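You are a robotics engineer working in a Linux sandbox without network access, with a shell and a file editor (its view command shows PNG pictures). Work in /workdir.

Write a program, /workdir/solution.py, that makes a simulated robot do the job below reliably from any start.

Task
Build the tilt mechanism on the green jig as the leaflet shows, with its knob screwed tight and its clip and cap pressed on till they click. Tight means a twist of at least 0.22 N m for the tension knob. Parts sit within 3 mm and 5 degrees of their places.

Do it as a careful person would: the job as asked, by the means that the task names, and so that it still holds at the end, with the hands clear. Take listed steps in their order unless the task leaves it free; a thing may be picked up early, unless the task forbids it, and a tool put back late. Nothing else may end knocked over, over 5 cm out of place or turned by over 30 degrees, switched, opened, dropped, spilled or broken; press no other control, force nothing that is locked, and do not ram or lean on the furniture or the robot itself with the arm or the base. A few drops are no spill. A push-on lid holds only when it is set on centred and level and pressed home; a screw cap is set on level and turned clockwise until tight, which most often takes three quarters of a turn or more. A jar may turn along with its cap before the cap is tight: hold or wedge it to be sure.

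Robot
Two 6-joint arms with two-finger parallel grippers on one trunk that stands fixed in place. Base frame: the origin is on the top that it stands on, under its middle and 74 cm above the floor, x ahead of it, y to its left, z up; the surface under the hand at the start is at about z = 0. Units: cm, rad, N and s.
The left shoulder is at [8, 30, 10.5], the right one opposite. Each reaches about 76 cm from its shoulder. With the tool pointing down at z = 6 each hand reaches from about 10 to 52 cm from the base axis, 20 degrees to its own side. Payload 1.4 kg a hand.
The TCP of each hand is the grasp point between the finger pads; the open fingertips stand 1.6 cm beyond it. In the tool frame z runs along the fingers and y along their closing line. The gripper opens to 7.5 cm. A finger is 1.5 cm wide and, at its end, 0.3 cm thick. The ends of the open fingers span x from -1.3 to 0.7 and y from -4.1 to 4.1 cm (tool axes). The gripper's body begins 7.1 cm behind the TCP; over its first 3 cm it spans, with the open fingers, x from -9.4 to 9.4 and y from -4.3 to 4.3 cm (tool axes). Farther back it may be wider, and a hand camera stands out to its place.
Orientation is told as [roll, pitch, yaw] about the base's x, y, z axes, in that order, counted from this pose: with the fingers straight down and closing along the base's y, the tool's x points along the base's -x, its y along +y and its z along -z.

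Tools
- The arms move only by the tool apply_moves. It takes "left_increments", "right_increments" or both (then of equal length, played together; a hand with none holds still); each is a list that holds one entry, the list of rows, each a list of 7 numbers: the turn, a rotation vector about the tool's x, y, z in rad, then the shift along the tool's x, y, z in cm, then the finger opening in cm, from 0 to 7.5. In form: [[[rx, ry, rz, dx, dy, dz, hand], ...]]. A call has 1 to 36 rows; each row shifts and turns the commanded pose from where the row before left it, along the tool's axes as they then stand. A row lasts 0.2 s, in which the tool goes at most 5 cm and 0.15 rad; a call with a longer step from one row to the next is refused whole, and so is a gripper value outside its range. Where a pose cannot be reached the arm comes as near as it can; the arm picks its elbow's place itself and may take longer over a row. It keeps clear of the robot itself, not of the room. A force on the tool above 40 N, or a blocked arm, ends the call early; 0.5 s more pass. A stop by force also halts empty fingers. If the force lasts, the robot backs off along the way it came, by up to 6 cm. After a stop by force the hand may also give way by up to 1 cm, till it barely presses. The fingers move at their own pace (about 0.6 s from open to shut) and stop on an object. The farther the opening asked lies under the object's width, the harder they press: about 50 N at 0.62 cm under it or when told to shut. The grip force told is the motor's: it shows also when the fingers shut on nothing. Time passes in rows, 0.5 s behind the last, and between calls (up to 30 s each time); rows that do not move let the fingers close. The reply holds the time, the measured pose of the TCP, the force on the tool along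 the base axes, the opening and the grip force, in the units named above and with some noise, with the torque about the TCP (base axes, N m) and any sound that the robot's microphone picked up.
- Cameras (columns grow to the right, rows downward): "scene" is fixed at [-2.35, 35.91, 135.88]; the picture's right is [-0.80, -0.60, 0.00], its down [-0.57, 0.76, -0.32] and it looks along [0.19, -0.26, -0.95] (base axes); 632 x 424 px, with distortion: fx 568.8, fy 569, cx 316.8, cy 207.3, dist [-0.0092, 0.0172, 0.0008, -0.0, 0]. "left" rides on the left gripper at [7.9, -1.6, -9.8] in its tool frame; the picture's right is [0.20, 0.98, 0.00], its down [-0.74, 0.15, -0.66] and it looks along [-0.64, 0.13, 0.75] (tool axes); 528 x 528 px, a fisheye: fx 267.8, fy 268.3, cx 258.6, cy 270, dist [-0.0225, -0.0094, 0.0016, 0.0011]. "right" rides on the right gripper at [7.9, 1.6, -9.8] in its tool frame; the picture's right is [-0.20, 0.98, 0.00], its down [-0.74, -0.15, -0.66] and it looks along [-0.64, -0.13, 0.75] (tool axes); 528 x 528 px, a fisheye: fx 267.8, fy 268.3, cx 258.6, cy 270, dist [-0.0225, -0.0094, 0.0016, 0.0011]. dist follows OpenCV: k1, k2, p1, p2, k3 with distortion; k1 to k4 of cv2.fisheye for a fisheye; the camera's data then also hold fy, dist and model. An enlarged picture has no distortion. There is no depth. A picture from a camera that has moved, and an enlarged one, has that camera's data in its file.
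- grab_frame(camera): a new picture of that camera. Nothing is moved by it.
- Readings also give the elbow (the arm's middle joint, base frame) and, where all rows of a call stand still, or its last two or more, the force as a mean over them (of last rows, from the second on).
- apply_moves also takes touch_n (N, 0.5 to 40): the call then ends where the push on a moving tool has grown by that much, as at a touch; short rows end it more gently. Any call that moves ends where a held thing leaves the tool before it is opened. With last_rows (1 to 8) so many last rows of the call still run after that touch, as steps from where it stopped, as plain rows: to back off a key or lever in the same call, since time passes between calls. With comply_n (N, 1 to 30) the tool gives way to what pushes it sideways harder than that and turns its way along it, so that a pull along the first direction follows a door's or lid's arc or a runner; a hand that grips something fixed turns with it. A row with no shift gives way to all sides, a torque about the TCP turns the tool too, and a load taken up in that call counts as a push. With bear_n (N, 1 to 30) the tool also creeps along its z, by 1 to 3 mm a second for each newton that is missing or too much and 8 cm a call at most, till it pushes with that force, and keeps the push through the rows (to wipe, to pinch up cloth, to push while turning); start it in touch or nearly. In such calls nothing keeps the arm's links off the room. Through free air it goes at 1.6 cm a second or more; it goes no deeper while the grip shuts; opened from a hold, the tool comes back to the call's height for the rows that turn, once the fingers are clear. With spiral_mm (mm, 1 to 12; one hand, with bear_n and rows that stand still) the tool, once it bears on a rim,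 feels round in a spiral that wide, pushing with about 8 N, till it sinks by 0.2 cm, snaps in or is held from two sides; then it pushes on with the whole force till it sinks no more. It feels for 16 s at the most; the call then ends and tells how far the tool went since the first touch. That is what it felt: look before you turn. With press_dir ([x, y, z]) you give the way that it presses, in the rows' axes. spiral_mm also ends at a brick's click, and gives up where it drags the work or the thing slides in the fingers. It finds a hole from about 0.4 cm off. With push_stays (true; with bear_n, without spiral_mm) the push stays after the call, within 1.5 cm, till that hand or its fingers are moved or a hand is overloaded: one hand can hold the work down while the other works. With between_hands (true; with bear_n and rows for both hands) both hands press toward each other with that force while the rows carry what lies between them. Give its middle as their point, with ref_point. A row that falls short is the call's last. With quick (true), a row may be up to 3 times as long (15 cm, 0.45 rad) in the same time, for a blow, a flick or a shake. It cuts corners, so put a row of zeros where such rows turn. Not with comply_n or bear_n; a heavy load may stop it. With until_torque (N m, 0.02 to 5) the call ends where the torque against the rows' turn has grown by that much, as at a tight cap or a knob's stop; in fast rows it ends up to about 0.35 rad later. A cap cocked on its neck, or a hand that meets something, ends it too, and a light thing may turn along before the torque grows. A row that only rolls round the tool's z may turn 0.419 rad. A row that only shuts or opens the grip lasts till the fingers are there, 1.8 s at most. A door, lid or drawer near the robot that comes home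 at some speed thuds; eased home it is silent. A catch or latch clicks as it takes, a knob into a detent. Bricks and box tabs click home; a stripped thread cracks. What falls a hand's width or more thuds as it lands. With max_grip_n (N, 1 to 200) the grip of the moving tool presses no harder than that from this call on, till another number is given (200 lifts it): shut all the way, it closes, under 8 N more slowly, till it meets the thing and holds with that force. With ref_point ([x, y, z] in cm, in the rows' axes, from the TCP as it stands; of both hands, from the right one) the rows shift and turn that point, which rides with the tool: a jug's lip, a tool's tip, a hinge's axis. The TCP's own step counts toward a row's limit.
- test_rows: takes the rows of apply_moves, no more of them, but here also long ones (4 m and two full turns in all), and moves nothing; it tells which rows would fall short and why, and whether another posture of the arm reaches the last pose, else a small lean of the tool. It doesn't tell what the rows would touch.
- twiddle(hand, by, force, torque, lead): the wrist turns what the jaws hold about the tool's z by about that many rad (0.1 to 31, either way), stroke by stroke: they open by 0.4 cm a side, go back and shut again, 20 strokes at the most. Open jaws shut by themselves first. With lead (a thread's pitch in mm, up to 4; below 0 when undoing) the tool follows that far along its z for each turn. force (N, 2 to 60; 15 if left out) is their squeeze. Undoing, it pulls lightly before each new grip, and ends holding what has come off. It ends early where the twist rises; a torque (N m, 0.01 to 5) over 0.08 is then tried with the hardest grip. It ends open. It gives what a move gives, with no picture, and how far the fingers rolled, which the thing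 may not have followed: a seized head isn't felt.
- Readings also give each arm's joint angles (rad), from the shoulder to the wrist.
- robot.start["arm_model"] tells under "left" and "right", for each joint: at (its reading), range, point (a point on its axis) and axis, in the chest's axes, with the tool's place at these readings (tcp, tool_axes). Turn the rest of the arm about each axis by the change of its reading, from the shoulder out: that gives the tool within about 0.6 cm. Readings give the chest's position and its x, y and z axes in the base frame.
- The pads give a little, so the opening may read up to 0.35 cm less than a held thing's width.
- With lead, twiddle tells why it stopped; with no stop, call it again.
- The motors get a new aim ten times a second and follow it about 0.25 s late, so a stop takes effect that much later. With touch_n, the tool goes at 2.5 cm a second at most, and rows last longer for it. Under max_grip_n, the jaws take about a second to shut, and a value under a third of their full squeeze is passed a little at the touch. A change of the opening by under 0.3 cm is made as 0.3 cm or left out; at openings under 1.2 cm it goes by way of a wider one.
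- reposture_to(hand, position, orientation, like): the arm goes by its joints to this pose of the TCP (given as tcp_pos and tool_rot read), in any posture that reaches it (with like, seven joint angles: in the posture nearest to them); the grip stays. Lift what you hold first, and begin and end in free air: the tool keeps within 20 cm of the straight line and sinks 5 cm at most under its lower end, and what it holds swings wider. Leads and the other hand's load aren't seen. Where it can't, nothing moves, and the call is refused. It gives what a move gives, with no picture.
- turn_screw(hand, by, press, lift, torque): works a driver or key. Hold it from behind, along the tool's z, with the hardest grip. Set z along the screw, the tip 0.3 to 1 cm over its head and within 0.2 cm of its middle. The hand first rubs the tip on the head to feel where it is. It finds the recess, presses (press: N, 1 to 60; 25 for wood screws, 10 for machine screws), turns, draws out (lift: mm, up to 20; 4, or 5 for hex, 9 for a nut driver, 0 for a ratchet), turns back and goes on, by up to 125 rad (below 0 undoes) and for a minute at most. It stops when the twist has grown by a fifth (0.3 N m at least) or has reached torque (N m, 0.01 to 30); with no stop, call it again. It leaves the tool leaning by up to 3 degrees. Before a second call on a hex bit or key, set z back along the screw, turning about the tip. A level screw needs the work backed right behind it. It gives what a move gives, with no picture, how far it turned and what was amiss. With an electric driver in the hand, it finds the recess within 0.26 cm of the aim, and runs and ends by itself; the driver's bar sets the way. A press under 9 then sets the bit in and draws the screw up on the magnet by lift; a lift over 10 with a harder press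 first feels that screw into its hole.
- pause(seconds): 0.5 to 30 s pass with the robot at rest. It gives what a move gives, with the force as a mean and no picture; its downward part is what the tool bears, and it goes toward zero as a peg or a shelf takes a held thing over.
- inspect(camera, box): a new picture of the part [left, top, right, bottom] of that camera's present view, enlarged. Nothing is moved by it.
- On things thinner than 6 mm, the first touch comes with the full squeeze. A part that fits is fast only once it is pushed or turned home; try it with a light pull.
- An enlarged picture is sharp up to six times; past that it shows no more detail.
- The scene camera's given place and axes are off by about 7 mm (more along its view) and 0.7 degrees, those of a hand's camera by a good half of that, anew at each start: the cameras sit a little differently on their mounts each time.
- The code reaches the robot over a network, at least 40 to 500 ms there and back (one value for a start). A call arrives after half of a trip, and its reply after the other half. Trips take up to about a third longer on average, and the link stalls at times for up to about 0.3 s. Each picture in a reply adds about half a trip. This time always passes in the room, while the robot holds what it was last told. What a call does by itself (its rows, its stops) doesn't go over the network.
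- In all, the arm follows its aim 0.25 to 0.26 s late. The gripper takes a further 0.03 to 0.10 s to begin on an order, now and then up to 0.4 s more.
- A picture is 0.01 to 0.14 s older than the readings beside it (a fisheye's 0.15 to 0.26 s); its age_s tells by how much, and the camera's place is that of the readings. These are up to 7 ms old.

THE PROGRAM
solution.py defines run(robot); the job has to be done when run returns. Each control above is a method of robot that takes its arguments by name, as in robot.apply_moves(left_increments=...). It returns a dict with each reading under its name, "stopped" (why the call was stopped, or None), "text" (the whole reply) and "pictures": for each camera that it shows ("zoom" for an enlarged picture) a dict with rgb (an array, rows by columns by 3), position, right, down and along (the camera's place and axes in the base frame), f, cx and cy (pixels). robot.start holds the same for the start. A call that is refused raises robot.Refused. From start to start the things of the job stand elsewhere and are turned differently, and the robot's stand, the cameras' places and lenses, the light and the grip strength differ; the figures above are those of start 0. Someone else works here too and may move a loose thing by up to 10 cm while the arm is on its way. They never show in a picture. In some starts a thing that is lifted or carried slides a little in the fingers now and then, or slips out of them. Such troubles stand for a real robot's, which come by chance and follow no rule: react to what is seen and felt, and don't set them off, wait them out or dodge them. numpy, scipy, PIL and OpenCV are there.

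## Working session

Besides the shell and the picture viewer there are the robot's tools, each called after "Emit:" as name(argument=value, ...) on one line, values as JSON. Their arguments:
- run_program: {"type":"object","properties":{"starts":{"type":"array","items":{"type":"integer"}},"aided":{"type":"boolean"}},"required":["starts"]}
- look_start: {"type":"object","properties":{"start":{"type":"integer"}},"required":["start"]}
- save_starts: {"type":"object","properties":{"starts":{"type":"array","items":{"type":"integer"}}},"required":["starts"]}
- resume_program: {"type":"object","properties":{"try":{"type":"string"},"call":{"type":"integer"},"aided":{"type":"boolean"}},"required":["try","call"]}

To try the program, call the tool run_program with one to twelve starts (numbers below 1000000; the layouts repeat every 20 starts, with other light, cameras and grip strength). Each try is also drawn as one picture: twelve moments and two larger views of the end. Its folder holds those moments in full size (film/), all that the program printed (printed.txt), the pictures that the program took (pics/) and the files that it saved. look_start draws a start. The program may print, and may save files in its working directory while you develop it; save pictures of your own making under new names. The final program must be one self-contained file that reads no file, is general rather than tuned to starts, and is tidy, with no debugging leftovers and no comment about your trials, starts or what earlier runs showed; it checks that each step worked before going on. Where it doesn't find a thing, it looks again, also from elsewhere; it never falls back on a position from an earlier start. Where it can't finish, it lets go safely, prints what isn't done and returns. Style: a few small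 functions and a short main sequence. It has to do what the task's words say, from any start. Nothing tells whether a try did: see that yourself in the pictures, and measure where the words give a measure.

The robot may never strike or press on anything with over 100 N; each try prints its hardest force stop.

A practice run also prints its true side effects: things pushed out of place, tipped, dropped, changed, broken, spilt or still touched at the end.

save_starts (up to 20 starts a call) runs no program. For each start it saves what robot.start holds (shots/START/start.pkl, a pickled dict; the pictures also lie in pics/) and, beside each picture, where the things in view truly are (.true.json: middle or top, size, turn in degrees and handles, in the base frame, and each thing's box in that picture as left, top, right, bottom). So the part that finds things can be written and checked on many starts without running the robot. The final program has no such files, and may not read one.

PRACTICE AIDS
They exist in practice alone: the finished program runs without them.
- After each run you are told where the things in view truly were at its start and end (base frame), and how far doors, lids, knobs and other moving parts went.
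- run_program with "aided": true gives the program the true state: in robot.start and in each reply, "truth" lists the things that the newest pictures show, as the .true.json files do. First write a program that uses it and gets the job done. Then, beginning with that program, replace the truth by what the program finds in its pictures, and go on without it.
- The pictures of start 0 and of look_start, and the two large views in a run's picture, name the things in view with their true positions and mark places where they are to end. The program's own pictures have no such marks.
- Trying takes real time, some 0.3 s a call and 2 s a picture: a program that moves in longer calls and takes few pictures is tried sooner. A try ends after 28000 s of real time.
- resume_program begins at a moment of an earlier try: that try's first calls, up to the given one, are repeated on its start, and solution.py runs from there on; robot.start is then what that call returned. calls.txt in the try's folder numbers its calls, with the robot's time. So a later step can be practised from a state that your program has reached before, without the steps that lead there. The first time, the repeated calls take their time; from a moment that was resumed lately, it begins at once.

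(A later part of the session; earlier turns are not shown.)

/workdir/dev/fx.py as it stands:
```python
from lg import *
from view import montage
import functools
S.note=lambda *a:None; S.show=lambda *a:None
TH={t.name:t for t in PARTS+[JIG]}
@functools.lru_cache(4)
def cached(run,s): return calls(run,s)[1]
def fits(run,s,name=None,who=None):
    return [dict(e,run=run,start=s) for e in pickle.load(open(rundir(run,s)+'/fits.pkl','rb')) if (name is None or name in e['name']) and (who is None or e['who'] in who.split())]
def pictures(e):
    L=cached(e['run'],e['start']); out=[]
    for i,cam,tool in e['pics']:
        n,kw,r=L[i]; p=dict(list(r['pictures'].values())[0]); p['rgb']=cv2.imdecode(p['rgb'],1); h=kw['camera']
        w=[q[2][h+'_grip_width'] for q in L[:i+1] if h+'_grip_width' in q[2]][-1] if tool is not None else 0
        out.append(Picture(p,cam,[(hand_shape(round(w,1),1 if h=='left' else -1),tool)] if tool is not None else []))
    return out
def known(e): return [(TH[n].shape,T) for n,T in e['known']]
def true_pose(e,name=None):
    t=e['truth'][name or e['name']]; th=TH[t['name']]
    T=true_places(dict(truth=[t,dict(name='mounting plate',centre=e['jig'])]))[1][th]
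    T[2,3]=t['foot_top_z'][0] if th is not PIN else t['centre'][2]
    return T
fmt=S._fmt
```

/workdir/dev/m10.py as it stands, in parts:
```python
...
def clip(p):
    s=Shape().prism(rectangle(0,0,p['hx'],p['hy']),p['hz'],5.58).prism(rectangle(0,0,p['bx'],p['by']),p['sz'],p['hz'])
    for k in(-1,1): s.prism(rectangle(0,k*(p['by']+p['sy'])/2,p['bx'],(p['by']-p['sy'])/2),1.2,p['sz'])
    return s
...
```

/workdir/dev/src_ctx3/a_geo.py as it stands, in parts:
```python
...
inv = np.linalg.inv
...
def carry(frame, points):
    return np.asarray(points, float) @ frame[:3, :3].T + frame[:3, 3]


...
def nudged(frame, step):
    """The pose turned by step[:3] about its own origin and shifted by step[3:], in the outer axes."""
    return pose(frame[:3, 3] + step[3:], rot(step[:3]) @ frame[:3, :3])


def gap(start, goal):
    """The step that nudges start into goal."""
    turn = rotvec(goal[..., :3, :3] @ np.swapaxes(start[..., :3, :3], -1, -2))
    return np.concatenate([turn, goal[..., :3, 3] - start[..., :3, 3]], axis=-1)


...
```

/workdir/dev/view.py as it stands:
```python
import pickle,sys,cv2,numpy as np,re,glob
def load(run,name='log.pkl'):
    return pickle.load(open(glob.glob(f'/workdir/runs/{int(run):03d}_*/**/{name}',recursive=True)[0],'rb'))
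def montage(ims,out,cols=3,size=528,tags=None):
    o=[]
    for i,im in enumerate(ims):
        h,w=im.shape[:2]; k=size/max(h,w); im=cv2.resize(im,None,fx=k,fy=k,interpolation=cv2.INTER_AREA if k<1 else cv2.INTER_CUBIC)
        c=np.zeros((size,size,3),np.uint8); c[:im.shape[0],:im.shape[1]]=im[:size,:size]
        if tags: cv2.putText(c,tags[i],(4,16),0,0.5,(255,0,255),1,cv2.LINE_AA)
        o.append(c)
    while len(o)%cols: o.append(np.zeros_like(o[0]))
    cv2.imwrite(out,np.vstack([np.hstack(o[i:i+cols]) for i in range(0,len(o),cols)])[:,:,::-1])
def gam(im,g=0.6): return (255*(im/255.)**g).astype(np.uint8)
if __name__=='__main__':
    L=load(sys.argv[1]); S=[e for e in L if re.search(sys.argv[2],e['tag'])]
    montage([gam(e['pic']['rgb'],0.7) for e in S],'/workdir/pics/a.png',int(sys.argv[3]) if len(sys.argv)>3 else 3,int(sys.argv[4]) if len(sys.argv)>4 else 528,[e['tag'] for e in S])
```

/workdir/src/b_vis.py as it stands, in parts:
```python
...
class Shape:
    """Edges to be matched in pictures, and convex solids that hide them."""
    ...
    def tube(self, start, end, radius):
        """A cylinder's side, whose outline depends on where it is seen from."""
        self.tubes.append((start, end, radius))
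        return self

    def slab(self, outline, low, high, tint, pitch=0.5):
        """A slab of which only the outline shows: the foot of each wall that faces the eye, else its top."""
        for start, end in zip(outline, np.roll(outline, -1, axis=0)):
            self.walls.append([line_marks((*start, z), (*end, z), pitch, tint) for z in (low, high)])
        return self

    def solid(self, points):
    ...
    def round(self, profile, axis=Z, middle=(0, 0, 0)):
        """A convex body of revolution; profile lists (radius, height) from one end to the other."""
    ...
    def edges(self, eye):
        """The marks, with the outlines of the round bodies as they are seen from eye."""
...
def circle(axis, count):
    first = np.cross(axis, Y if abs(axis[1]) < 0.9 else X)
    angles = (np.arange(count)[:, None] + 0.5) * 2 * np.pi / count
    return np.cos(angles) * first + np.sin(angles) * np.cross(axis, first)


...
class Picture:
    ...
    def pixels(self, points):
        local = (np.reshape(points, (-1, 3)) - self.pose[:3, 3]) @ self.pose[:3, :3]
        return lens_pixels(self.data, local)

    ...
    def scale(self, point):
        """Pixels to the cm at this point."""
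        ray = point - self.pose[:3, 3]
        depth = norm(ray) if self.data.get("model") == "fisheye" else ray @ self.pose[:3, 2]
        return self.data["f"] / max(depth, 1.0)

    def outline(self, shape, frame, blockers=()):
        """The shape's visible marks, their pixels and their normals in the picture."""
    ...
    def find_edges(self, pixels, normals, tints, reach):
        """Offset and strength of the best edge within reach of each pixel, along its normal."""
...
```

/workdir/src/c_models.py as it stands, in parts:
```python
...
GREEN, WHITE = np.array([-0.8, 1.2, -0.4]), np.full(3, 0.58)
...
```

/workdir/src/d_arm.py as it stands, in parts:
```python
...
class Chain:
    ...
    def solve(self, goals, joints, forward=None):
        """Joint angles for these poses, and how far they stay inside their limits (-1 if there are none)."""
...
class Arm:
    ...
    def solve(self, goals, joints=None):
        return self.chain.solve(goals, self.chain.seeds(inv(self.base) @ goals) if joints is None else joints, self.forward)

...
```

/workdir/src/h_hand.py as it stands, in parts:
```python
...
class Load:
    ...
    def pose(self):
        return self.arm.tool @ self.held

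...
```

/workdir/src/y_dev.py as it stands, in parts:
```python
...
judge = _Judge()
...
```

View /workdir/pics/a.png

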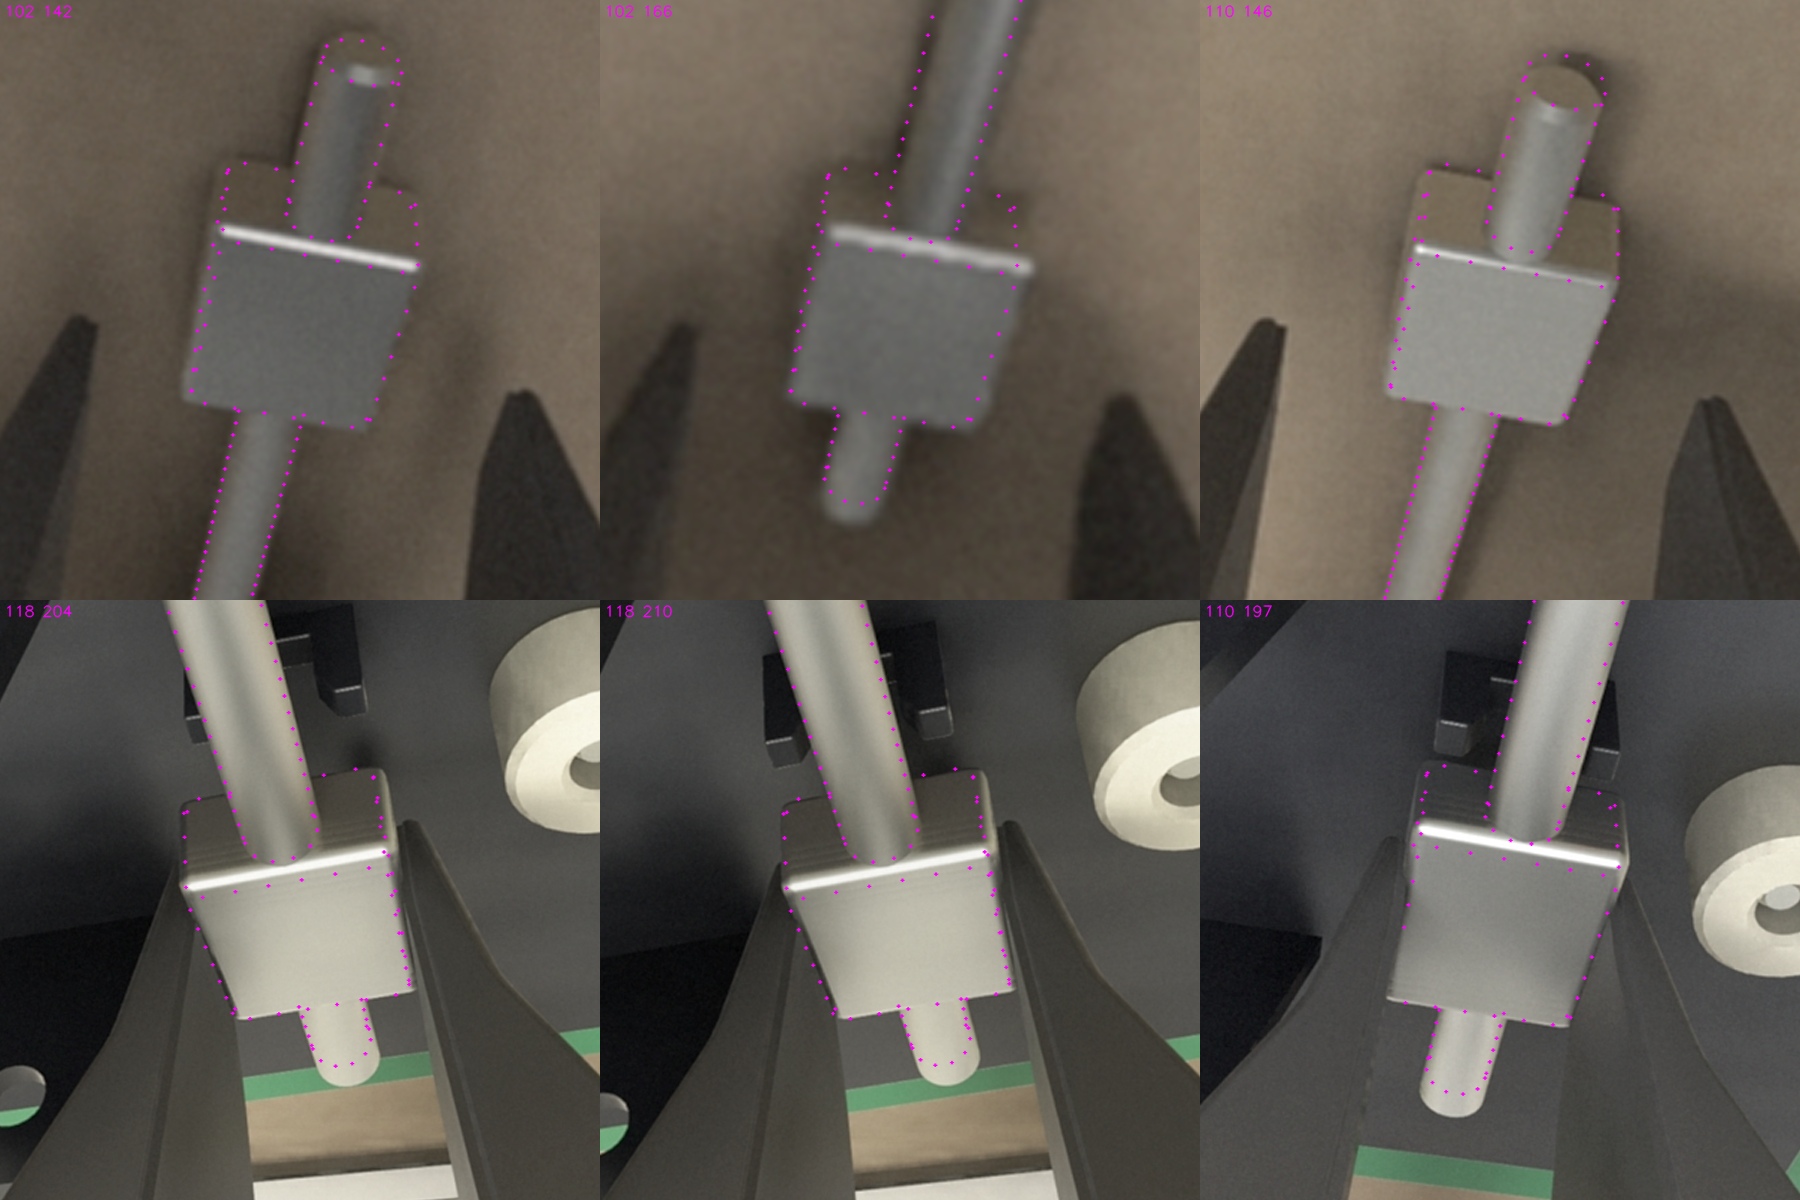

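```bash
cd /workdir/dev; cat >> fx.py <<'E'
def crop(p,T,pt,r=2.6,items=(),size=600):
    c=p.pixels(carry(T,pt))[0]; h=r*p.scale(carry(T,pt)); k=size/2/h
    M=np.array([[k,0,size/2-k*c[0]],[0,k,size/2-k*c[1]]])
    im=cv2.warpAffine((255*(p.data['rgb']/255.)**.8).astype(np.uint8),M,(size,size),flags=cv2.INTER_CUBIC)
    for j,(sh,TT) in enumerate(items):
        m,uv,n=p.outline(sh,TT)
        for q in uv: cv2.circle(im,tuple(((M@np.r_[q,1])*16).astype(int)),20,[(255,0,255),(0,255,255),(255,255,0)][j%3],-1,cv2.LINE_AA,4)
    return im
def pfit(make,par,free,views,Ts,reaches=(.2,.12,.08,.05,.04),spread=[.05]*3+[1]*3):
    """views: [(pose index, Picture, blockers)]"""
    par=dict(par); Ts=list(Ts); T0=list(Ts); p0=dict(par)
    for reach in reaches:
      for rep in range(2):
        sh=make(par); sh2=[make({**par,k:par[k]+1e-5}) for k in free]; nf=len(free); n=nf+6*len(Ts)
        H=np.diag(np.r_[[1/.3**2]*nf,np.tile(np.array(spread)**-2.,len(Ts))]); b=-H@np.r_[[par[k]-p0[k] for k in free],np.ravel([gap(a,c) for a,c in zip(T0,Ts)])]; allm=[]
        for i,p,bl in views:
            T=Ts[i]; eye=carry(inv(T),p.pose[:3,3]); full=sh.edges(eye); m,uv,nr=p.outline(sh,T,bl)
            if not len(m): continue
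            idx=np.argmin(((m[:,None,:6]-full[None,:,:6])**2).sum(2),1)
            win=max(2,reach*p.scale(T[:3,3])); off,g=p.find_edges(uv,nr,m[:,6:],win); w=np.clip((g-.015)/.06,0,1)
            Jm=np.zeros((len(m),n))
            for j,s2 in enumerate(sh2):
                e2=s2.edges(eye)
                if len(e2)==len(full): Jm[:,j]=((p.pixels(carry(T,e2[idx,:3]))-uv)*nr).sum(1)/1e-5
            for j,st in enumerate(1e-5*np.eye(6)): Jm[:,nf+6*i+j]=((p.pixels(carry(nudged(T,st),m[:,:3]))-uv)*nr).sum(1)/1e-5
            sl=max(.6,.3*win); tr=w/(1+(off/sl)**2)**2/(3*sl)**2
            H+=Jm.T@(Jm*tr[:,None]); b+=Jm.T@(off*tr); allm.append(w*(abs(off)<max(1,.025*p.scale(T[:3,3]))))
        x=np.linalg.solve(H,b)
        for j,k in enumerate(free): par[k]+=x[j]
        Ts=[nudged(T,x[nf+6*i:nf+6*i+6]) for i,T in enumerate(Ts)]
    sd=np.sqrt(np.diag(inv(H)))
    print(' '.join(f'{k}={par[k]:.3f}({sd[j]:.2f})' for j,k in enumerate(free)),'share',np.round([a.mean() for a in allm],2))
    return par,Ts
E
cat > p1.py <<'E'
from fx import *
def make(p):
    r=p['r']; hx,hy,h=p['hx'],p['hy'],p['h']
    lever=Shape(); k=r*0.3
    cs=np.array(list(itertools.product((-hx+r,hx-r),(-hy+r,hy-r),(r,h-r))))
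    for a,b in itertools.combinations(cs,2):
        if (a!=b).sum()==1: lever.tube(a,b,r)
    lever.solid(np.vstack([cs+r*d for d in np.vstack([np.eye(3),-np.eye(3)])]+[cs+r*np.array(d)/np.sqrt(2) for d in itertools.product((-1,0,1),repeat=3) if np.abs(d).sum()==2]))
    lever.round([(p['br'],p['x1']),(p['br'],-hx)],X,.7*Z)
    lever.round([(p['br'],hx),(p['br'],p['end'])],X,.7*Z)
    paddle=np.array([(p['x1'],-p['y1']),(p['x1'],p['y1']),(p['x2'],p['y2']),(p['x3'],p['y3']),(p['x3'],-p['y3']),(p['x2'],-p['y2'])])
    return lever.slab(paddle,p['lo'],p['hi'],-WHITE,.2).solid(np.array([(x,y,z) for x,y in paddle for z in(p['lo'],p['hi'])]))
par=dict(r=.13,hx=1.1,hy=1.1,h=1.4,br=.4,end=3.12,x1=-9.1,y1=.87,x2=-13.07,y2=1.43,x3=-13.95,y3=.75,lo=.2,hi=1.25)
E=[]
for s,cs in ((102,(137,142,149,161,166,175,185,190,207)),(110,(139,146,156,172,179,187,192,197,212)),(118,(156,161,170,182,190,199,204,210))):
    for c in cs:
        E.append(max([e for e in fits(20,s,'lever') if e['call']==c],key=lambda e:e['share']))
views=[(i,p,known(e)) for i,e in enumerate(E) for p in pictures(e)]
Ts=[e['fit'] for e in E]
if __name__=='__main__':
  par,Ts=pfit(make,par,[],views,Ts,spread=[.02]*3+[.5]*3)
  par,Ts=pfit(make,par,'r hx hy h br end x1 y1 x2 y2 y3 lo hi'.split(),views,Ts,spread=[.02]*3+[.5]*3)
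  for e,T in zip(E,Ts): print(e['start'],e['call'],e['who'],fmt(gap(e['fit'],T)),fmt(T[:3,3]),S.judge.__class__.__name__ and fmt(true_pose(e)[:3,3]))
  ims=[];tags=[]
  for s,c in ((102,142),(102,166),(110,146),(118,204),(118,210),(110,197)):
    i=[i for i,e in enumerate(E) if e['start']==s and e['call']==c][0]
    p=max(pictures(E[i]),key=lambda p:p.data['f'])
    ims.append(crop(p,Ts[i],(0,0,.7),3.2,[(make(par),Ts[i])])); tags.append(f'{s} {c}')
  montage(ims,'/workdir/pics/a.png',3,600,tags)
E
time python3 p1.py
```

```text
 share [0.45 0.63 0.71 0.61 0.54 0.64 0.42 0.62 0.51 0.42 0.54 0.47 0.6  0.51 0.61 0.67 0.52 0.79 0.62 0.63 0.63 0.79 0.75 0.67 0.77 0.57 0.55 0.66 0.68 0.58 0.72 0.67 0.6  0.78 0.69 0.7  0.7  0.69]
r=0.144(0.01) hx=1.100(0.30) hy=1.079(0.00) h=1.412(0.02) br=0.381(0.00) end=3.120(0.03) x1=-9.100(0.30) y1=0.871(0.01) x2=-13.281(0.08) y2=1.451(0.02) y3=0.928(0.07) lo=0.020(0.03) hi=1.252(0.03) share [0.66 0.63 0.79 0.62 0.56 0.62 0.45 0.64 0.61 0.4  0.64 0.37 0.67 0.64 0.75 0.72 0.56 0.83 0.63 0.77 0.79 0.81 0.59 0.77 0.64 0.62 0.75 0.77 0.71 0.6  0.77 0.7  0.6  0.84 0.77 0.41 0.79 0.43]
102 137 examine [0.62 -0.03 -0.09 -0.01 -0.00 0.16] [-7.77 37.35 0.18] [-7.34 37.27 0.00]
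102 142 sight [0.45 -0.06 0.05 0.06 0.10 -0.06] [-7.81 37.44 0.00] [-7.34 37.27 0.00]
102 149 refit [-0.08 0.06 -0.03 -0.04 -0.08 0.05] [-8.12 37.02 2.62] [-7.54 37.17 2.30]
102 161 examine [-0.18 0.09 0.04 0.00 0.00 -0.09] [-17.99 4.11 -0.09] [-17.98 4.12 0.00]
102 166 sight [-0.32 0.30 -0.22 0.02 -0.04 0.05] [-18.03 4.06 -0.01] [-17.98 4.12 0.00]
102 175 refit [0.51 -0.26 -0.06 0.00 0.01 -0.07] [-18.04 4.10 2.28] [-17.98 4.12 2.30]
102 185 refit [-0.18 -0.01 -0.03 0.00 0.01 -0.06] [-0.20 4.06 2.60] [0.00 4.10 2.40]
102 190 refit [-0.21 0.19 -0.01 -0.00 0.02 -0.12] [-0.23 3.95 2.86] [0.00 4.00 2.60]
102 207 sight [-0.23 0.45 -0.06 -0.02 -0.03 -0.02] [0.02 3.95 1.07] [0.00 4.00 1.30]
110 139 examine [-0.02 0.26 0.10 0.15 -0.00 -0.28] [1.64 46.72 -0.32] [2.44 46.41 0.00]
110 146 sight [-0.09 0.04 0.14 0.19 -0.03 -0.16] [1.59 46.66 -0.25] [2.44 46.41 0.00]
110 156 refit [0.20 -0.20 -0.00 0.15 -0.02 -0.10] [1.24 46.61 1.93] [2.24 46.21 2.00]
110 172 examine [0.46 0.22 0.36 0.08 0.01 -0.27] [-9.94 20.52 -0.24] [-9.80 20.60 0.00]
110 179 sight [0.65 0.21 0.06 0.03 0.01 -0.25] [-9.95 20.45 -0.13] [-9.80 20.60 0.00]
110 187 refit [-0.86 -0.50 0.19 0.07 0.00 -0.35] [-9.91 20.31 2.32] [-9.70 20.50 1.30]
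110 192 refit [-0.10 -0.36 0.02 0.01 0.02 -0.01] [-0.13 3.94 3.46] [0.10 3.71 2.60]
110 197 refit [-0.06 -0.45 -0.01 0.00 0.01 -0.00] [-0.40 4.17 2.56] [-0.20 4.00 2.00]
110 212 sight [-0.06 0.08 -0.35 -0.01 -0.07 -0.08] [-0.24 4.01 0.88] [0.00 4.00 1.30]
118 156 examine [0.24 -1.09 -0.11 0.03 0.00 -0.05] [1.47 34.84 -0.05] [1.81 34.58 0.00]
118 161 sight [0.31 0.00 0.33 -0.06 -0.02 0.04] [1.22 34.76 0.15] [1.81 34.58 0.00]
118 170 refit [0.21 0.19 0.07 0.10 0.01 -0.10] [1.15 34.83 2.45] [1.81 34.68 2.10]
118 182 examine [-0.23 0.18 -0.24 0.02 -0.05 0.02] [-18.00 4.65 0.03] [-18.05 4.38 0.00]
118 190 sight [-0.20 0.24 -0.24 0.01 -0.04 0.03] [-18.04 4.58 0.14] [-18.05 4.38 0.00]
118 199 refit [0.36 0.14 -0.03 0.01 0.00 0.00] [-18.59 4.73 2.35] [-18.42 4.45 2.20]
118 204 refit [0.09 -0.34 0.01 0.13 -0.02 -0.09] [-0.34 4.10 3.36] [-0.10 3.90 3.10]
118 210 refit [0.22 -0.38 0.05 0.15 -0.02 -0.11] [-0.02 4.11 2.84] [0.10 4.10 2.50]
real	0m16.892s
user	0m30.838s
sys	0m0.447s
```

View /workdir/pics/a.png

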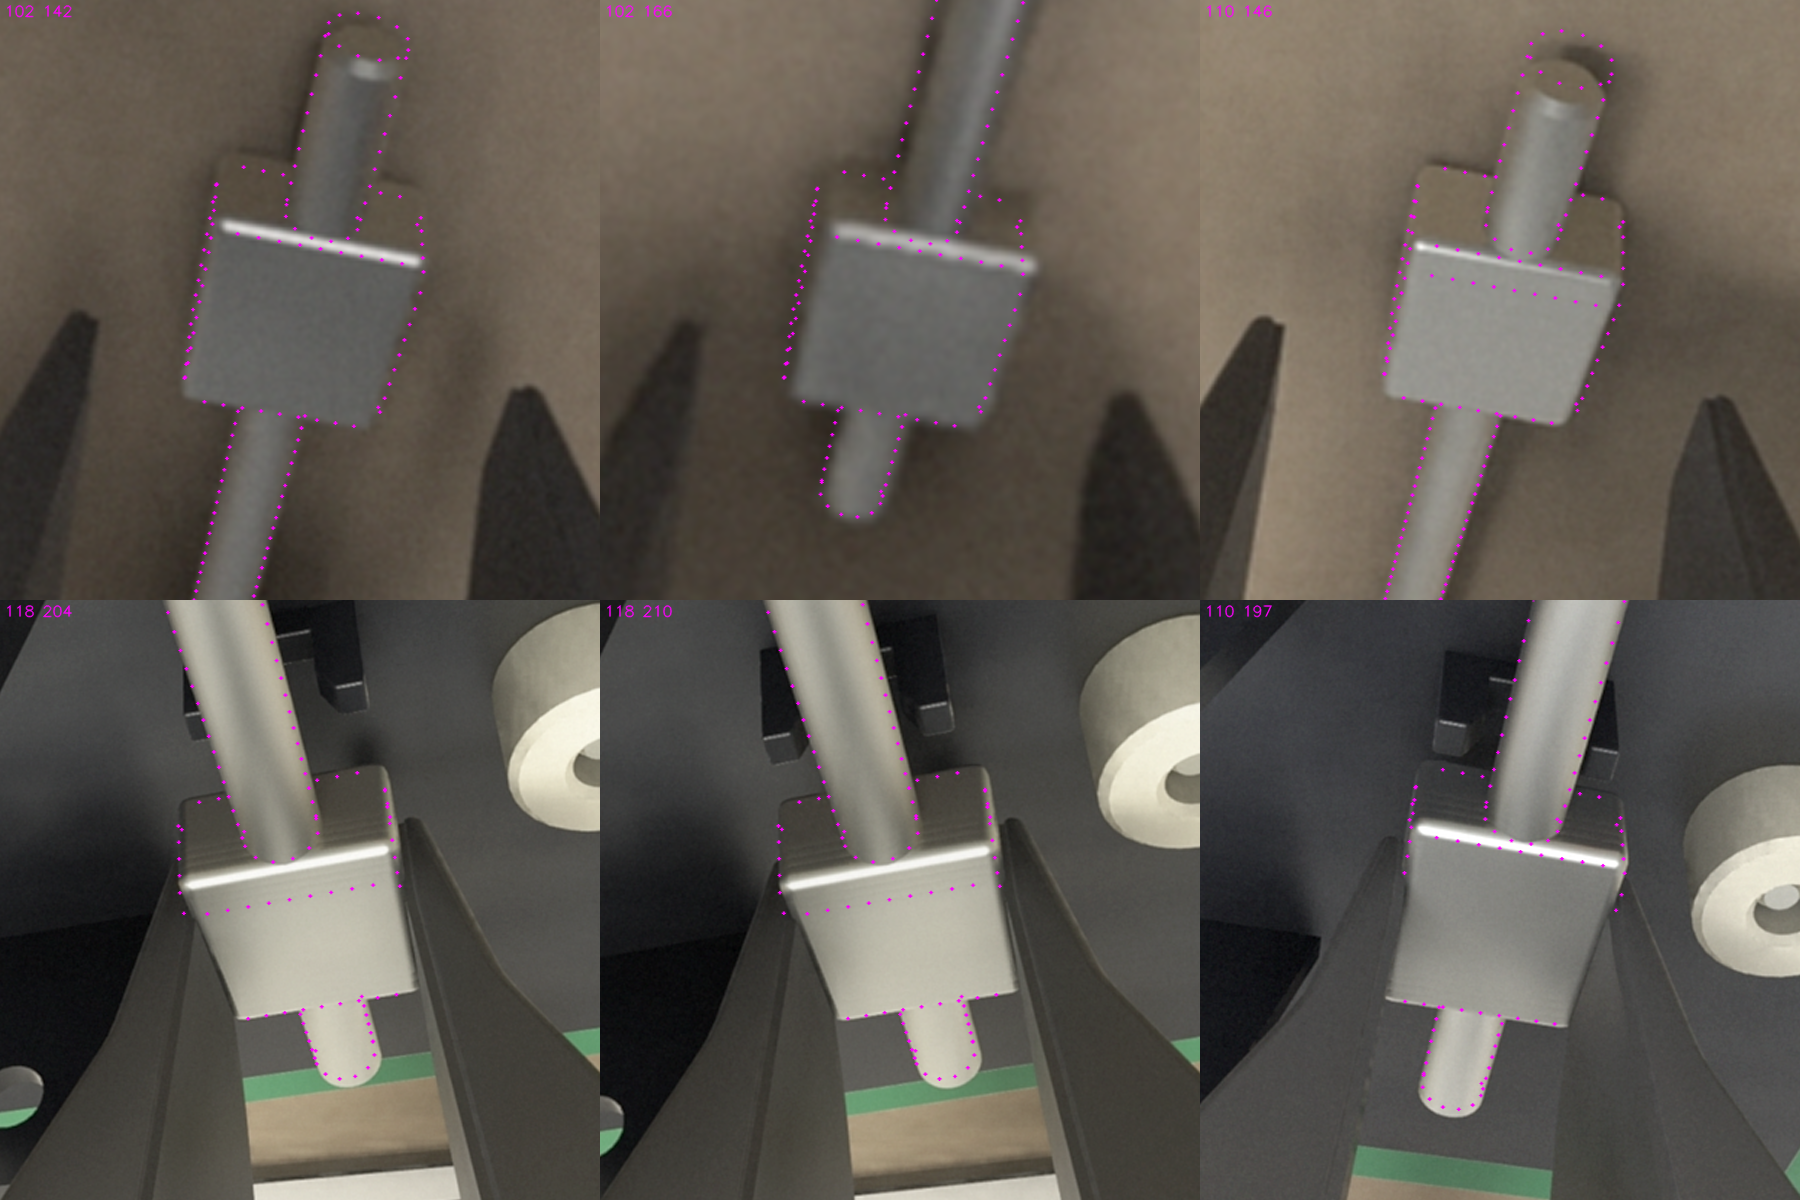

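```bash
cd /workdir/dev; python3 - <<'E'
from fx import *
for s,a,b in ((118,200,262),(110,190,212),(102,178,207)):
  L=cached(20,s); jig=None
  for i,(n,kw,r) in enumerate(L[:b]):
    for t in r.get('truth') or []:
        if t['name']=='mounting plate' and jig is None: jig=np.array([*t['centre'][:2],0])
        if i>=a and t['name']=='height lever': print(s,i+1,n,(np.array(t['centre'])-jig+[5.4,0,0]).round(2),t['yaw'],t['tilt'],t['foot_top_z'])
E
sed -n '/CHECKPOINT height lever held/,/ 262 /p' /workdir/runs/020_start118/notes.txt | cut -c1-200 | head -70
```

```text
118 201 apply_moves [-0.1  3.9  4. ] -90.0 1 [3.1, 4.8]
118 202 pause [-0.1  3.9  4. ] -90.0 1 [3.1, 4.8]
118 203 grab_frame [-0.1  3.9  4. ] -90.0 1 [3.1, 4.8]
118 204 inspect [-0.1  3.9  4. ] -90.0 1 [3.1, 4.8]
118 205 apply_moves [-0.1  4.1  3.3] -90.0 1 [2.4, 4.1]
118 206 apply_moves [-0.1  4.1  3.3] -90.0 1 [2.4, 4.2]
118 207 apply_moves [0.1 4.1 3.4] -90.0 2 [2.4, 4.3]
118 208 pause [0.1 4.1 3.4] -90.0 2 [2.5, 4.3]
118 209 grab_frame [0.1 4.1 3.4] -90.0 2 [2.5, 4.3]
118 210 inspect [0.1 4.1 3.4] -90.0 2 [2.5, 4.3]
118 211 apply_moves [0.1 4.1 3.5] -90.0 2 [2.6, 4.5]
118 212 apply_moves [0.1 4.1 3.7] -90.0 2 [2.8, 4.6]
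118 213 apply_moves [0.1 4.  3.5] -90.0 1 [2.7, 4.4]
118 214 pause [0.1 3.9 3.5] -90.0 1 [2.6, 4.4]
118 215 grab_frame [0.1 3.9 3.5] -90.0 1 [2.6, 4.4]
118 216 inspect [0.1 3.9 3.5] -90.0 1 [2.6, 4.4]
118 217 apply_moves [0.1 3.9 3.2] -90.0 1 [2.4, 4.1]
118 218 apply_moves [0.1 3.9 3.2] -90.0 1 [2.3, 4.1]
118 219 apply_moves [0.1 3.9 3.2] -90.0 1 [2.4, 4.1]
118 220 apply_moves [0.1 3.9 3.2] -90.0 2 [2.3, 4.1]
118 221 apply_moves [0.1 3.9 3.2] -90.0 2 [2.2, 4.1]
118 222 apply_moves [0.1 3.9 3.2] -90.0 2 [2.2, 4.1]
118 223 apply_moves [0.1 3.9 3.2] -90.0 1 [2.3, 4.1]
118 224 apply_moves [0.1 3.9 3.2] -90.0 2 [2.2, 4.1]
118 225 apply_moves [0.1 3.9 3.2] -90.0 2 [2.3, 4.1]
118 226 apply_moves [0.1 3.9 3.2] -90.0 2 [2.2, 4.1]
118 227 apply_moves [0.1 3.9 3.2] -90.0 2 [2.2, 4.1]
118 228 apply_moves [0. 4. 4.] -90.0 1 [3.1, 4.9]
118 229 apply_moves [-0.1  3.9  3.7] -90.0 1 [2.8, 4.6]
118 230 pause [-0.1  3.9  3.7] -90.0 1 [2.8, 4.6]
118 231 grab_frame [-0.1  3.9  3.7] -90.0 1 [2.8, 4.6]
118 232 inspect [-0.1  3.9  3.7] -90.0 1 [2.8, 4.6]
118 233 apply_moves [0.  4.  3.7] -90.0 2 [2.8, 4.6]
118 234 apply_moves [0.1 4.1 3.5] -90.0 2 [2.6, 4.5]
118 235 apply_moves [0.1 4.  3.4] -90.0 2 [2.5, 4.4]
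118 236 pause [0.1 4.  3.4] -90.0 2 [2.5, 4.4]
118 237 grab_frame [0.1 4.  3.4] -90.0 2 [2.5, 4.4]
118 238 inspect [0.1 4.  3.4] -90.0 2 [2.5, 4.4]
118 239 apply_moves [0.2 4.  3.2] -90.0 2 [2.2, 4.1]
118 240 apply_moves [0.2 4.  3.1] -90.0 2 [2.1, 4.1]
118 241 apply_moves [0.2 4.  3.1] -90.0 2 [2.1, 4.1]
118 242 apply_moves [0.2 4.  3.1] -90.0 2 [2.0, 4.1]
118 243 apply_moves [0.2 4.  3.1] -90.0 2 [2.1, 4.1]
118 244 apply_moves [0.2 4.  3.1] -90.0 2 [2.0, 4.1]
118 245 apply_moves [0.2 4.  3.1] -90.0 2 [2.0, 4.1]
118 246 apply_moves [0.3 4.  3.1] -90.0 2 [2.1, 4.1]
118 247 apply_moves [0.3 4.  3.1] -90.0 2 [2.1, 4.1]
118 248 apply_moves [0.3 4.1 3.1] -90.0 2 [2.0, 4.2]
118 249 apply_moves [0.3 4.1 3.1] -90.0 2 [2.1, 4.1]
118 250 apply_moves [-0.1  4.1  3.8] -89.0 2 [2.8, 4.8]
118 251 apply_moves [-0.2  4.1  3.7] -89.0 2 [2.7, 4.6]
118 252 pause [-0.1  4.1  3.7] -89.0 2 [2.8, 4.7]
118 253 grab_frame [-0.1  4.1  3.7] -89.0 2 [2.8, 4.7]
118 254 inspect [-0.1  4.1  3.7] -89.0 2 [2.8, 4.7]
118 255 apply_moves [-0.1  4.1  3.4] -89.0 2 [2.4, 4.3]
118 256 apply_moves [0.  4.  3.4] -90.0 2 [2.4, 4.3]
118 257 apply_moves [0.2 4.  3.3] -90.0 2 [2.4, 4.3]
118 258 pause [0.2 4.  3.3] -90.0 2 [2.4, 4.3]
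118 259 grab_frame [0.2 4.  3.3] -90.0 2 [2.4, 4.3]
118 260 inspect [0.2 4.  3.3] -90.0 2 [2.4, 4.3]
118 261 apply_moves [0.2 4.  3.2] -90.0 2 [2.2, 4.1]
118 262 apply_moves [0.2 4.  3.2] -90.0 2 [2.2, 4.1]
110 191 grab_frame [0.1 3.8 3.9] -91.0 4 [2.6, 5.3]
110 192 inspect [0.1 3.8 3.9] -91.0 4 [2.6, 5.3]
110 193 apply_moves [0.  3.9 3.3] -90.0 3 [2.1, 4.5]
110 194 apply_moves [-0.2  4.   3.1] -90.0 3 [2.0, 4.3]
110 195 pause [-0.2  4.   3.1] -90.0 3 [2.0, 4.3]
110 196 grab_frame [-0.2  4.   3.1] -90.0 3 [2.0, 4.3]
110 197 inspect [-0.2  4.   3.1] -90.0 3 [2.0, 4.3]
110 198 apply_moves [-0.1  4.1  2.6] -90.0 3 [1.4, 3.8]
110 199 apply_moves [-0.1  4.   2.2] -90.0 3 [1.0, 3.4]
110 200 apply_moves [-0.1  4.   2.1] -90.0 2 [1.0, 3.1]
110 201 apply_moves [-0.1  4.1  2. ] -90.0 1 [1.2, 2.8]
110 202 apply_moves [-0.1  4.1  2. ] -90.0 0 [1.3, 2.7]
110 203 apply_moves [-0.1  4.1  2. ] -90.0 0 [1.3, 2.7]
110 204 apply_moves [-0.1  4.1  2. ] -90.0 0 [1.3, 2.7]
110 205 pause [-0.1  4.1  2. ] -90.0 0 [1.3, 2.7]
110 206 grab_frame [-0.1  4.1  2. ] -90.0 0 [1.3, 2.7]
110 207 inspect [-0.1  4.1  2. ] -90.0 0 [1.3, 2.7]
110 208 apply_moves [0. 4. 2.] -90.0 0 [1.3, 2.7]
110 209 apply_moves [0. 4. 2.] -90.0 0 [1.3, 2.7]
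110 210 apply_moves [0. 4. 2.] -90.0 0 [1.3, 2.7]
110 211 pause [0. 4. 2.] -90.0 0 [1.3, 2.7]
110 212 inspect [0. 4. 2.] -90.0 0 [1.3, 2.7]
102 179 grab_frame [0.  4.1 4.8] -90.0 1 [3.9, 5.6]
102 180 inspect [0.  4.1 4.8] -90.0 1 [3.9, 5.6]
102 181 apply_moves [0.  4.2 3.1] -90.0 0 [2.3, 3.8]
102 182 apply_moves [0.  4.2 3.1] -90.0 0 [2.4, 3.8]
102 183 pause [0.  4.1 3.1] -90.0 0 [2.4, 3.9]
102 184 grab_frame [0.  4.1 3.1] -90.0 0 [2.4, 3.9]
102 185 inspect [0.  4.1 3.1] -90.0 0 [2.4, 3.9]
102 186 apply_moves [0.  4.1 3.3] -90.0 0 [2.6, 4.0]
102 187 apply_moves [0.  4.  3.4] -90.0 1 [2.6, 4.2]
102 188 pause [0.  4.  3.4] -90.0 1 [2.6, 4.2]
102 189 grab_frame [0.  4.  3.4] -90.0 1 [2.6, 4.2]
102 190 inspect [0.  4.  3.4] -90.0 1 [2.6, 4.2]
102 191 apply_moves [0. 4. 3.] -90.0 1 [2.2, 3.8]
102 192 apply_moves [0.  4.  2.6] -90.0 1 [1.8, 3.4]
102 193 apply_moves [0.  4.  2.3] -90.0 1 [1.5, 3.2]
102 194 apply_moves [0. 4. 2.] -90.0 1 [1.2, 2.8]
102 195 apply_moves [0. 4. 2.] -90.0 0 [1.3, 2.7]
102 196 apply_moves [0. 4. 2.] -90.0 0 [1.3, 2.7]
102 197 apply_moves [0. 4. 2.] -90.0 0 [1.3, 2.8]
102 198 apply_moves [0. 4. 2.] -90.0 0 [1.3, 2.7]
102 199 apply_moves [0. 4. 2.] -90.0 0 [1.3, 2.7]
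102 200 pause [0. 4. 2.] -90.0 0 [1.3, 2.7]
102 201 grab_frame [0. 4. 2.] -90.0 0 [1.3, 2.7]
102 202 inspect [0. 4. 2.] -90.0 0 [1.3, 2.7]
102 203 apply_moves [0. 4. 2.] -90.0 0 [1.3, 2.7]
102 204 apply_moves [0. 4. 2.] -90.0 0 [1.3, 2.7]
102 205 apply_moves [0. 4. 2.] -90.0 0 [1.3, 2.7]
102 206 pause [0. 4. 2.] -90.0 0 [1.3, 2.7]
102 207 inspect [0. 4. 2.] -90.0 0 [1.3, 2.7]
 199 CHECKPOINT height lever held
 204    jig 0.89 463.81 [0.43 -0.10 0.18 -0.17 0.16 -0.05]
 204    refit 0.53 162.17 [0.08 -0.22 -0.04 -0.01 -0.01 -0.01] slid 0.70 214.57 [0.38 0.06 0.08 0.18 -0.01 -0.27] TAKEN
 204 align miss [-0.29 -0.04 0.46]
 210    jig 0.92 484.56 [0.45 0.01 -0.01 -0.10 0.01 -0.04]
 210    refit 0.66 202.21 [0.08 0.09 0.08 0.02 -0.01 -0.01] slid 0.66 201.90 [0.49 0.30 0.02 0.07 -0.01 -0.08] 
 210 align miss [-0.07 0.12 -0.04]
 216    jig 0.90 473.32 [0.40 -0.01 -0.03 -0.11 0.02 -0.12]
 216    refit 0.67 203.58 [0.07 0.07 0.04 0.01 -0.00 -0.01] slid 0.68 206.84 [0.59 0.41 -0.04 0.12 0.01 -0.14] 
 216 align miss [-0.08 -0.02 0.09]
 216    push 1.79 lag 0.00 off [0.02 0.10 -0.07 -0.07 -0.03 1.79] [1.20 0.90 -0.40] 2.13
 217    push 1.46 lag 0.16 off [-0.06 0.34 -0.11 -0.10 -0.12 1.46] [1.50 2.20 3.40] 2.13
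 218    push 1.35 lag 0.45 off [0.02 0.10 -0.07 -0.19 -0.06 1.35] [3.90 2.70 10.10] 2.13
 219    push 1.36 lag 0.45 off [-0.06 0.34 0.12 -0.18 -0.02 1.36] [2.40 3.00 8.80] 2.13
 220    push 1.35 lag 0.45 off [-0.09 -0.00 0.14 -0.17 -0.05 1.35] [-5.70 -4.10 3.80] 2.13
 221    push 1.33 lag 0.44 off [0.06 -0.18 0.19 -0.24 0.00 1.33] [-4.70 -5.00 5.00] 2.13
 222    push 1.35 lag 0.46 off [0.11 -0.19 -0.02 -0.12 -0.10 1.35] [-6.60 -5.70 2.00] 2.13
 223    push 1.37 lag 0.47 off [-0.25 0.06 0.09 -0.11 -0.05 1.37] [2.90 3.20 7.30] 2.13
 224    push 1.36 lag 0.47 off [-0.06 -0.17 0.05 -0.12 -0.06 1.36] [3.90 3.90 8.40] 2.13
 225    push 1.35 lag 0.46 off [0.25 0.10 0.22 -0.17 -0.00 1.35] [3.90 2.60 9.50] 2.13
 226    push 1.35 lag 0.46 off [0.29 -0.08 0.24 -0.21 0.05 1.35] [-4.80 -5.50 5.10] 2.13
 227    push 1.31 lag 0.42 off [0.13 0.04 0.08 -0.15 0.02 1.31] [-7.30 -6.20 4.10] 2.13
 232    jig 0.92 480.15 [0.37 0.01 0.11 -0.18 0.08 -0.09]
 232    refit 0.68 208.68 [0.13 -0.03 0.10 0.01 0.00 -0.01] slid 0.69 206.70 [0.53 0.26 0.04 0.08 0.01 -0.10] 
 232 align miss [-0.27 -0.03 0.24]
 238    jig 0.91 479.55 [0.25 0.04 0.13 -0.17 0.06 -0.13]
 238    refit 0.66 202.69 [0.11 -0.04 -0.03 0.00 0.00 -0.01] slid 0.67 202.33 [0.54 0.26 -0.08 0.09 0.01 -0.12] 
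 238 align miss [-0.05 0.01 0.04]
 238    push 1.74 lag 0.00 off [-0.27 -0.28 -0.05 -0.05 0.01 1.74] [-3.60 -5.20 -2.80] 2.13
 239    push 1.48 lag 0.24 off [-0.18 -0.40 -0.13 0.00 0.05 1.48] [3.50 2.70 5.30] 2.13
 240    push 1.40 lag 0.48 off [-0.07 -0.46 0.01 -0.05 0.07 1.40] [4.00 4.30 9.00] 2.13
 241    push 1.37 lag 0.45 off [-0.21 -0.80 -0.11 -0.00 0.03 1.37] [2.40 3.00 11.00] 2.13
 242    push 1.39 lag 0.47 off [-0.10 -0.80 0.03 -0.04 0.08 1.39] [-3.00 -4.10 2.80] 2.13
 243    push 1.37 lag 0.45 off [-0.30 -0.68 -0.03 0.05 0.04 1.37] [-5.80 -6.40 3.20] 2.13
 244    push 1.36 lag 0.45 off [-0.15 -0.85 0.08 0.02 0.07 1.37] [-5.00 -4.50 4.20] 2.13
 245    push 1.37 lag 0.45 off [-0.37 -0.84 0.07 0.05 0.06 1.37] [3.10 4.30 10.10] 2.13
 246    push 1.38 lag 0.46 off [-0.48 -0.78 -0.01 0.07 0.07 1.39] [3.50 3.90 9.40] 2.13
 247    push 1.41 lag 0.49 off [-0.06 -0.45 0.07 0.07 0.09 1.41] [2.60 3.00 7.30] 2.13
 248    push 1.38 lag 0.47 off [0.17 -0.81 -0.01 0.05 0.09 1.38] [-5.90 -6.80 3.10] 2.13
 249    push 1.38 lag 0.47 off [0.01 -0.80 0.18 0.00 0.16 1.38] [-5.10 -5.10 2.90] 2.13
 254    jig 0.89 467.89 [0.27 0.09 0.01 -0.10 0.02 -0.13]
 254    refit 0.69 210.43 [0.09 0.04 0.08 0.01 0.00 -0.02] slid 0.67 202.45 [0.42 0.26 0.04 0.07 0.01 -0.09] 
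 254 align miss [-0.32 0.17 0.37]
 260    jig 0.91 477.70 [0.35 0.06 0.03 -0.13 -0.01 -0.14]
 260    refit 0.69 209.15 [0.14 0.01 -0.03 0.01 0.00 -0.01] slid 0.70 209.79 [0.46 0.16 -0.08 0.04 0.00 -0.05] 
 260 align miss [-0.01 0.08 -0.03]
 260    push 1.67 lag 0.00 off [-0.24 -0.14 -0.09 -0.01 0.08 1.67] [-4.60 -4.20 -2.40] 2.13
 261    push 1.45 lag 0.27 off [-0.38 0.04 -0.03 -0.06 0.03 1.45] [2.30 2.90 7.00] 2.13
 262    push 1.36 lag 0.46 off [-0.33 -0.02 -0.01 -0.09 0.05 1.36] [-2.60 -3.20 7.80] 2.13
 334 CHECKPOINT height lever held
 339    jig 0.91 473.92 [0.35 -0.03 0.04 -0.12 0.04 -0.09]
 339    refit 0.59 178.53 [0.06 -0.20 -0.04 -0.01 -0.01 -0.03] slid 0.71 214.65 [0.49 0.32 0.11 0.25 -0.01 -0.36] TAKEN
 339 align miss [-0.69 0.13 0.83]
 346    jig 0.91 475.57 [0.35 0.02 0.06 -0.10 0.00 -0.12]
 346    refit 0.70 211.13 [0.10 -0.06 -0.03 0.00 0.00 -0.01] slid 0.71 211.53 [0.61 0.09 -0.15 0.04 0.00 -0.06] 
 346 align miss [0.05 0.14 0.13]
 352    jig 0.92 484.51 [0.34 0.05 0.11 -0.12 0.02 -0.14]
 352    refit 0.67 202.36 [0.10 0.02 -0.00 0.01 -0.00 -0.01] slid 0.68 200.50 [0.49 0.08 -0.12 0.02 -0.00 -0.02] 
 352 align miss [0.05 -0.08 0.03]
 352    push 1.73 lag 0.00 off [-0.26 0.14 0.06 0.05 -0.08 1.73] [-4.60 -4.30 -2.20] 2.13
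 353    push 1.51 lag 0.27 off [-0.36 0.25 -0.03 0.00 -0.15 1.51] [-2.10 -1.40 2.50] 2.13
 354    push 1.46 lag 0.51 off [-0.35 0.37 -0.03 0.01 -0.16 1.46] [-2.70 -1.90 5.40] 2.13
 355    push 1.45 lag 0.51 off [-0.20 0.08 0.14 -0.04 -0.14 1.45] [2.70 2.80 9.70] 2.13
 356    push 1.42 lag 0.48 off [0.16 0.36 0.21 0.02 -0.17 1.42] [-4.60 -4.10 5.00] 2.13
 357    push 1.43 lag 0.48 off [0.04 0.25 0.41 -0.07 -0.06 1.43] [-6.70 -5.50 4.20] 2.13
 358    push 1.40 lag 0.46 off [0.02 -0.03 0.32 0.02 -0.15 1.40] [-5.20 -4.10 5.80] 2.13
 359    push 1.44 lag 0.49 off [-0.23 0.26 0.23 0.11 -0.16 1.44] [1.30 2.00 8.70] 2.13
 360    push 1.44 lag 0.49 off [-0.24 0.26 0.29 0.04 -0.11 1.44] [2.70 1.70 9.80] 2.13
 361    push 1.46 lag 0.51 off [0.09 0.25 0.32 0.02 -0.10 1.45] [2.80 2.50 9.80] 2.13
 362    push 1.41 lag 0.47 off [0.19 0.13 0.46 -0.04 -0.03 1.41] [-6.40 -5.80 5.00] 2.13
```

```bash
cd /workdir; grep -l spiral runs/*/solution.py dev/*.py dev/src_ctx*/*.py 2>/dev/null; grep -h spiral runs/*/solution.py | sort | uniq -c | cut -c1-220; grep -h -i "spiral\|felt\|sank" runs/*/notes.txt runs/*/printed.txt 2>/dev/null | cut -c1-300 | head -20; ls runs; du -sh runs; df -h /workdir | tail -1
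```

```text
002_start1
003_start2
004_start0
005_start0
006_start0
007_start1
007_start8
008_start0
009_start0
010_start0
011_start0
012_start0
013_start0
014_start0
015_start0
016_start0
017_start0
018_start100
018_start101
018_start102
018_start103
018_start104
018_start105
018_start106
018_start107
018_start108
018_start109
019_start110
019_start111
019_start112
019_start113
019_start114
019_start115
019_start116
019_start117
019_start118
019_start119
020_start102
020_start106
020_start110
020_start118
1.7G	runs
/dev/vda        252G  3.2G   79G   4% /
```

```bash
cd /workdir/dev; python3 - <<'E'
from fx import *
ims=[];tags=[]
for s in (118,110,102):
    es=[e for e in fits(20,s,'jig','observe')][:2]
    for e in es[:1]:
        for p in pictures(e)[:1]:
            ims.append(crop(p,e['fit'],(0,4,2),4,[])); tags.append(f"{s} {e['call']}")
    es=[e for e in fits(20,s,'lever','sight')]
    e=es[-1]; p=pictures(e)[-1]; ims.append(crop(p,e['fit'],(0,0,.7),4,[])); tags.append(f"{s} {e['call']}")
montage(ims,'/workdir/pics/a.png',3,600,tags)
E
```

```text
(no output)
```

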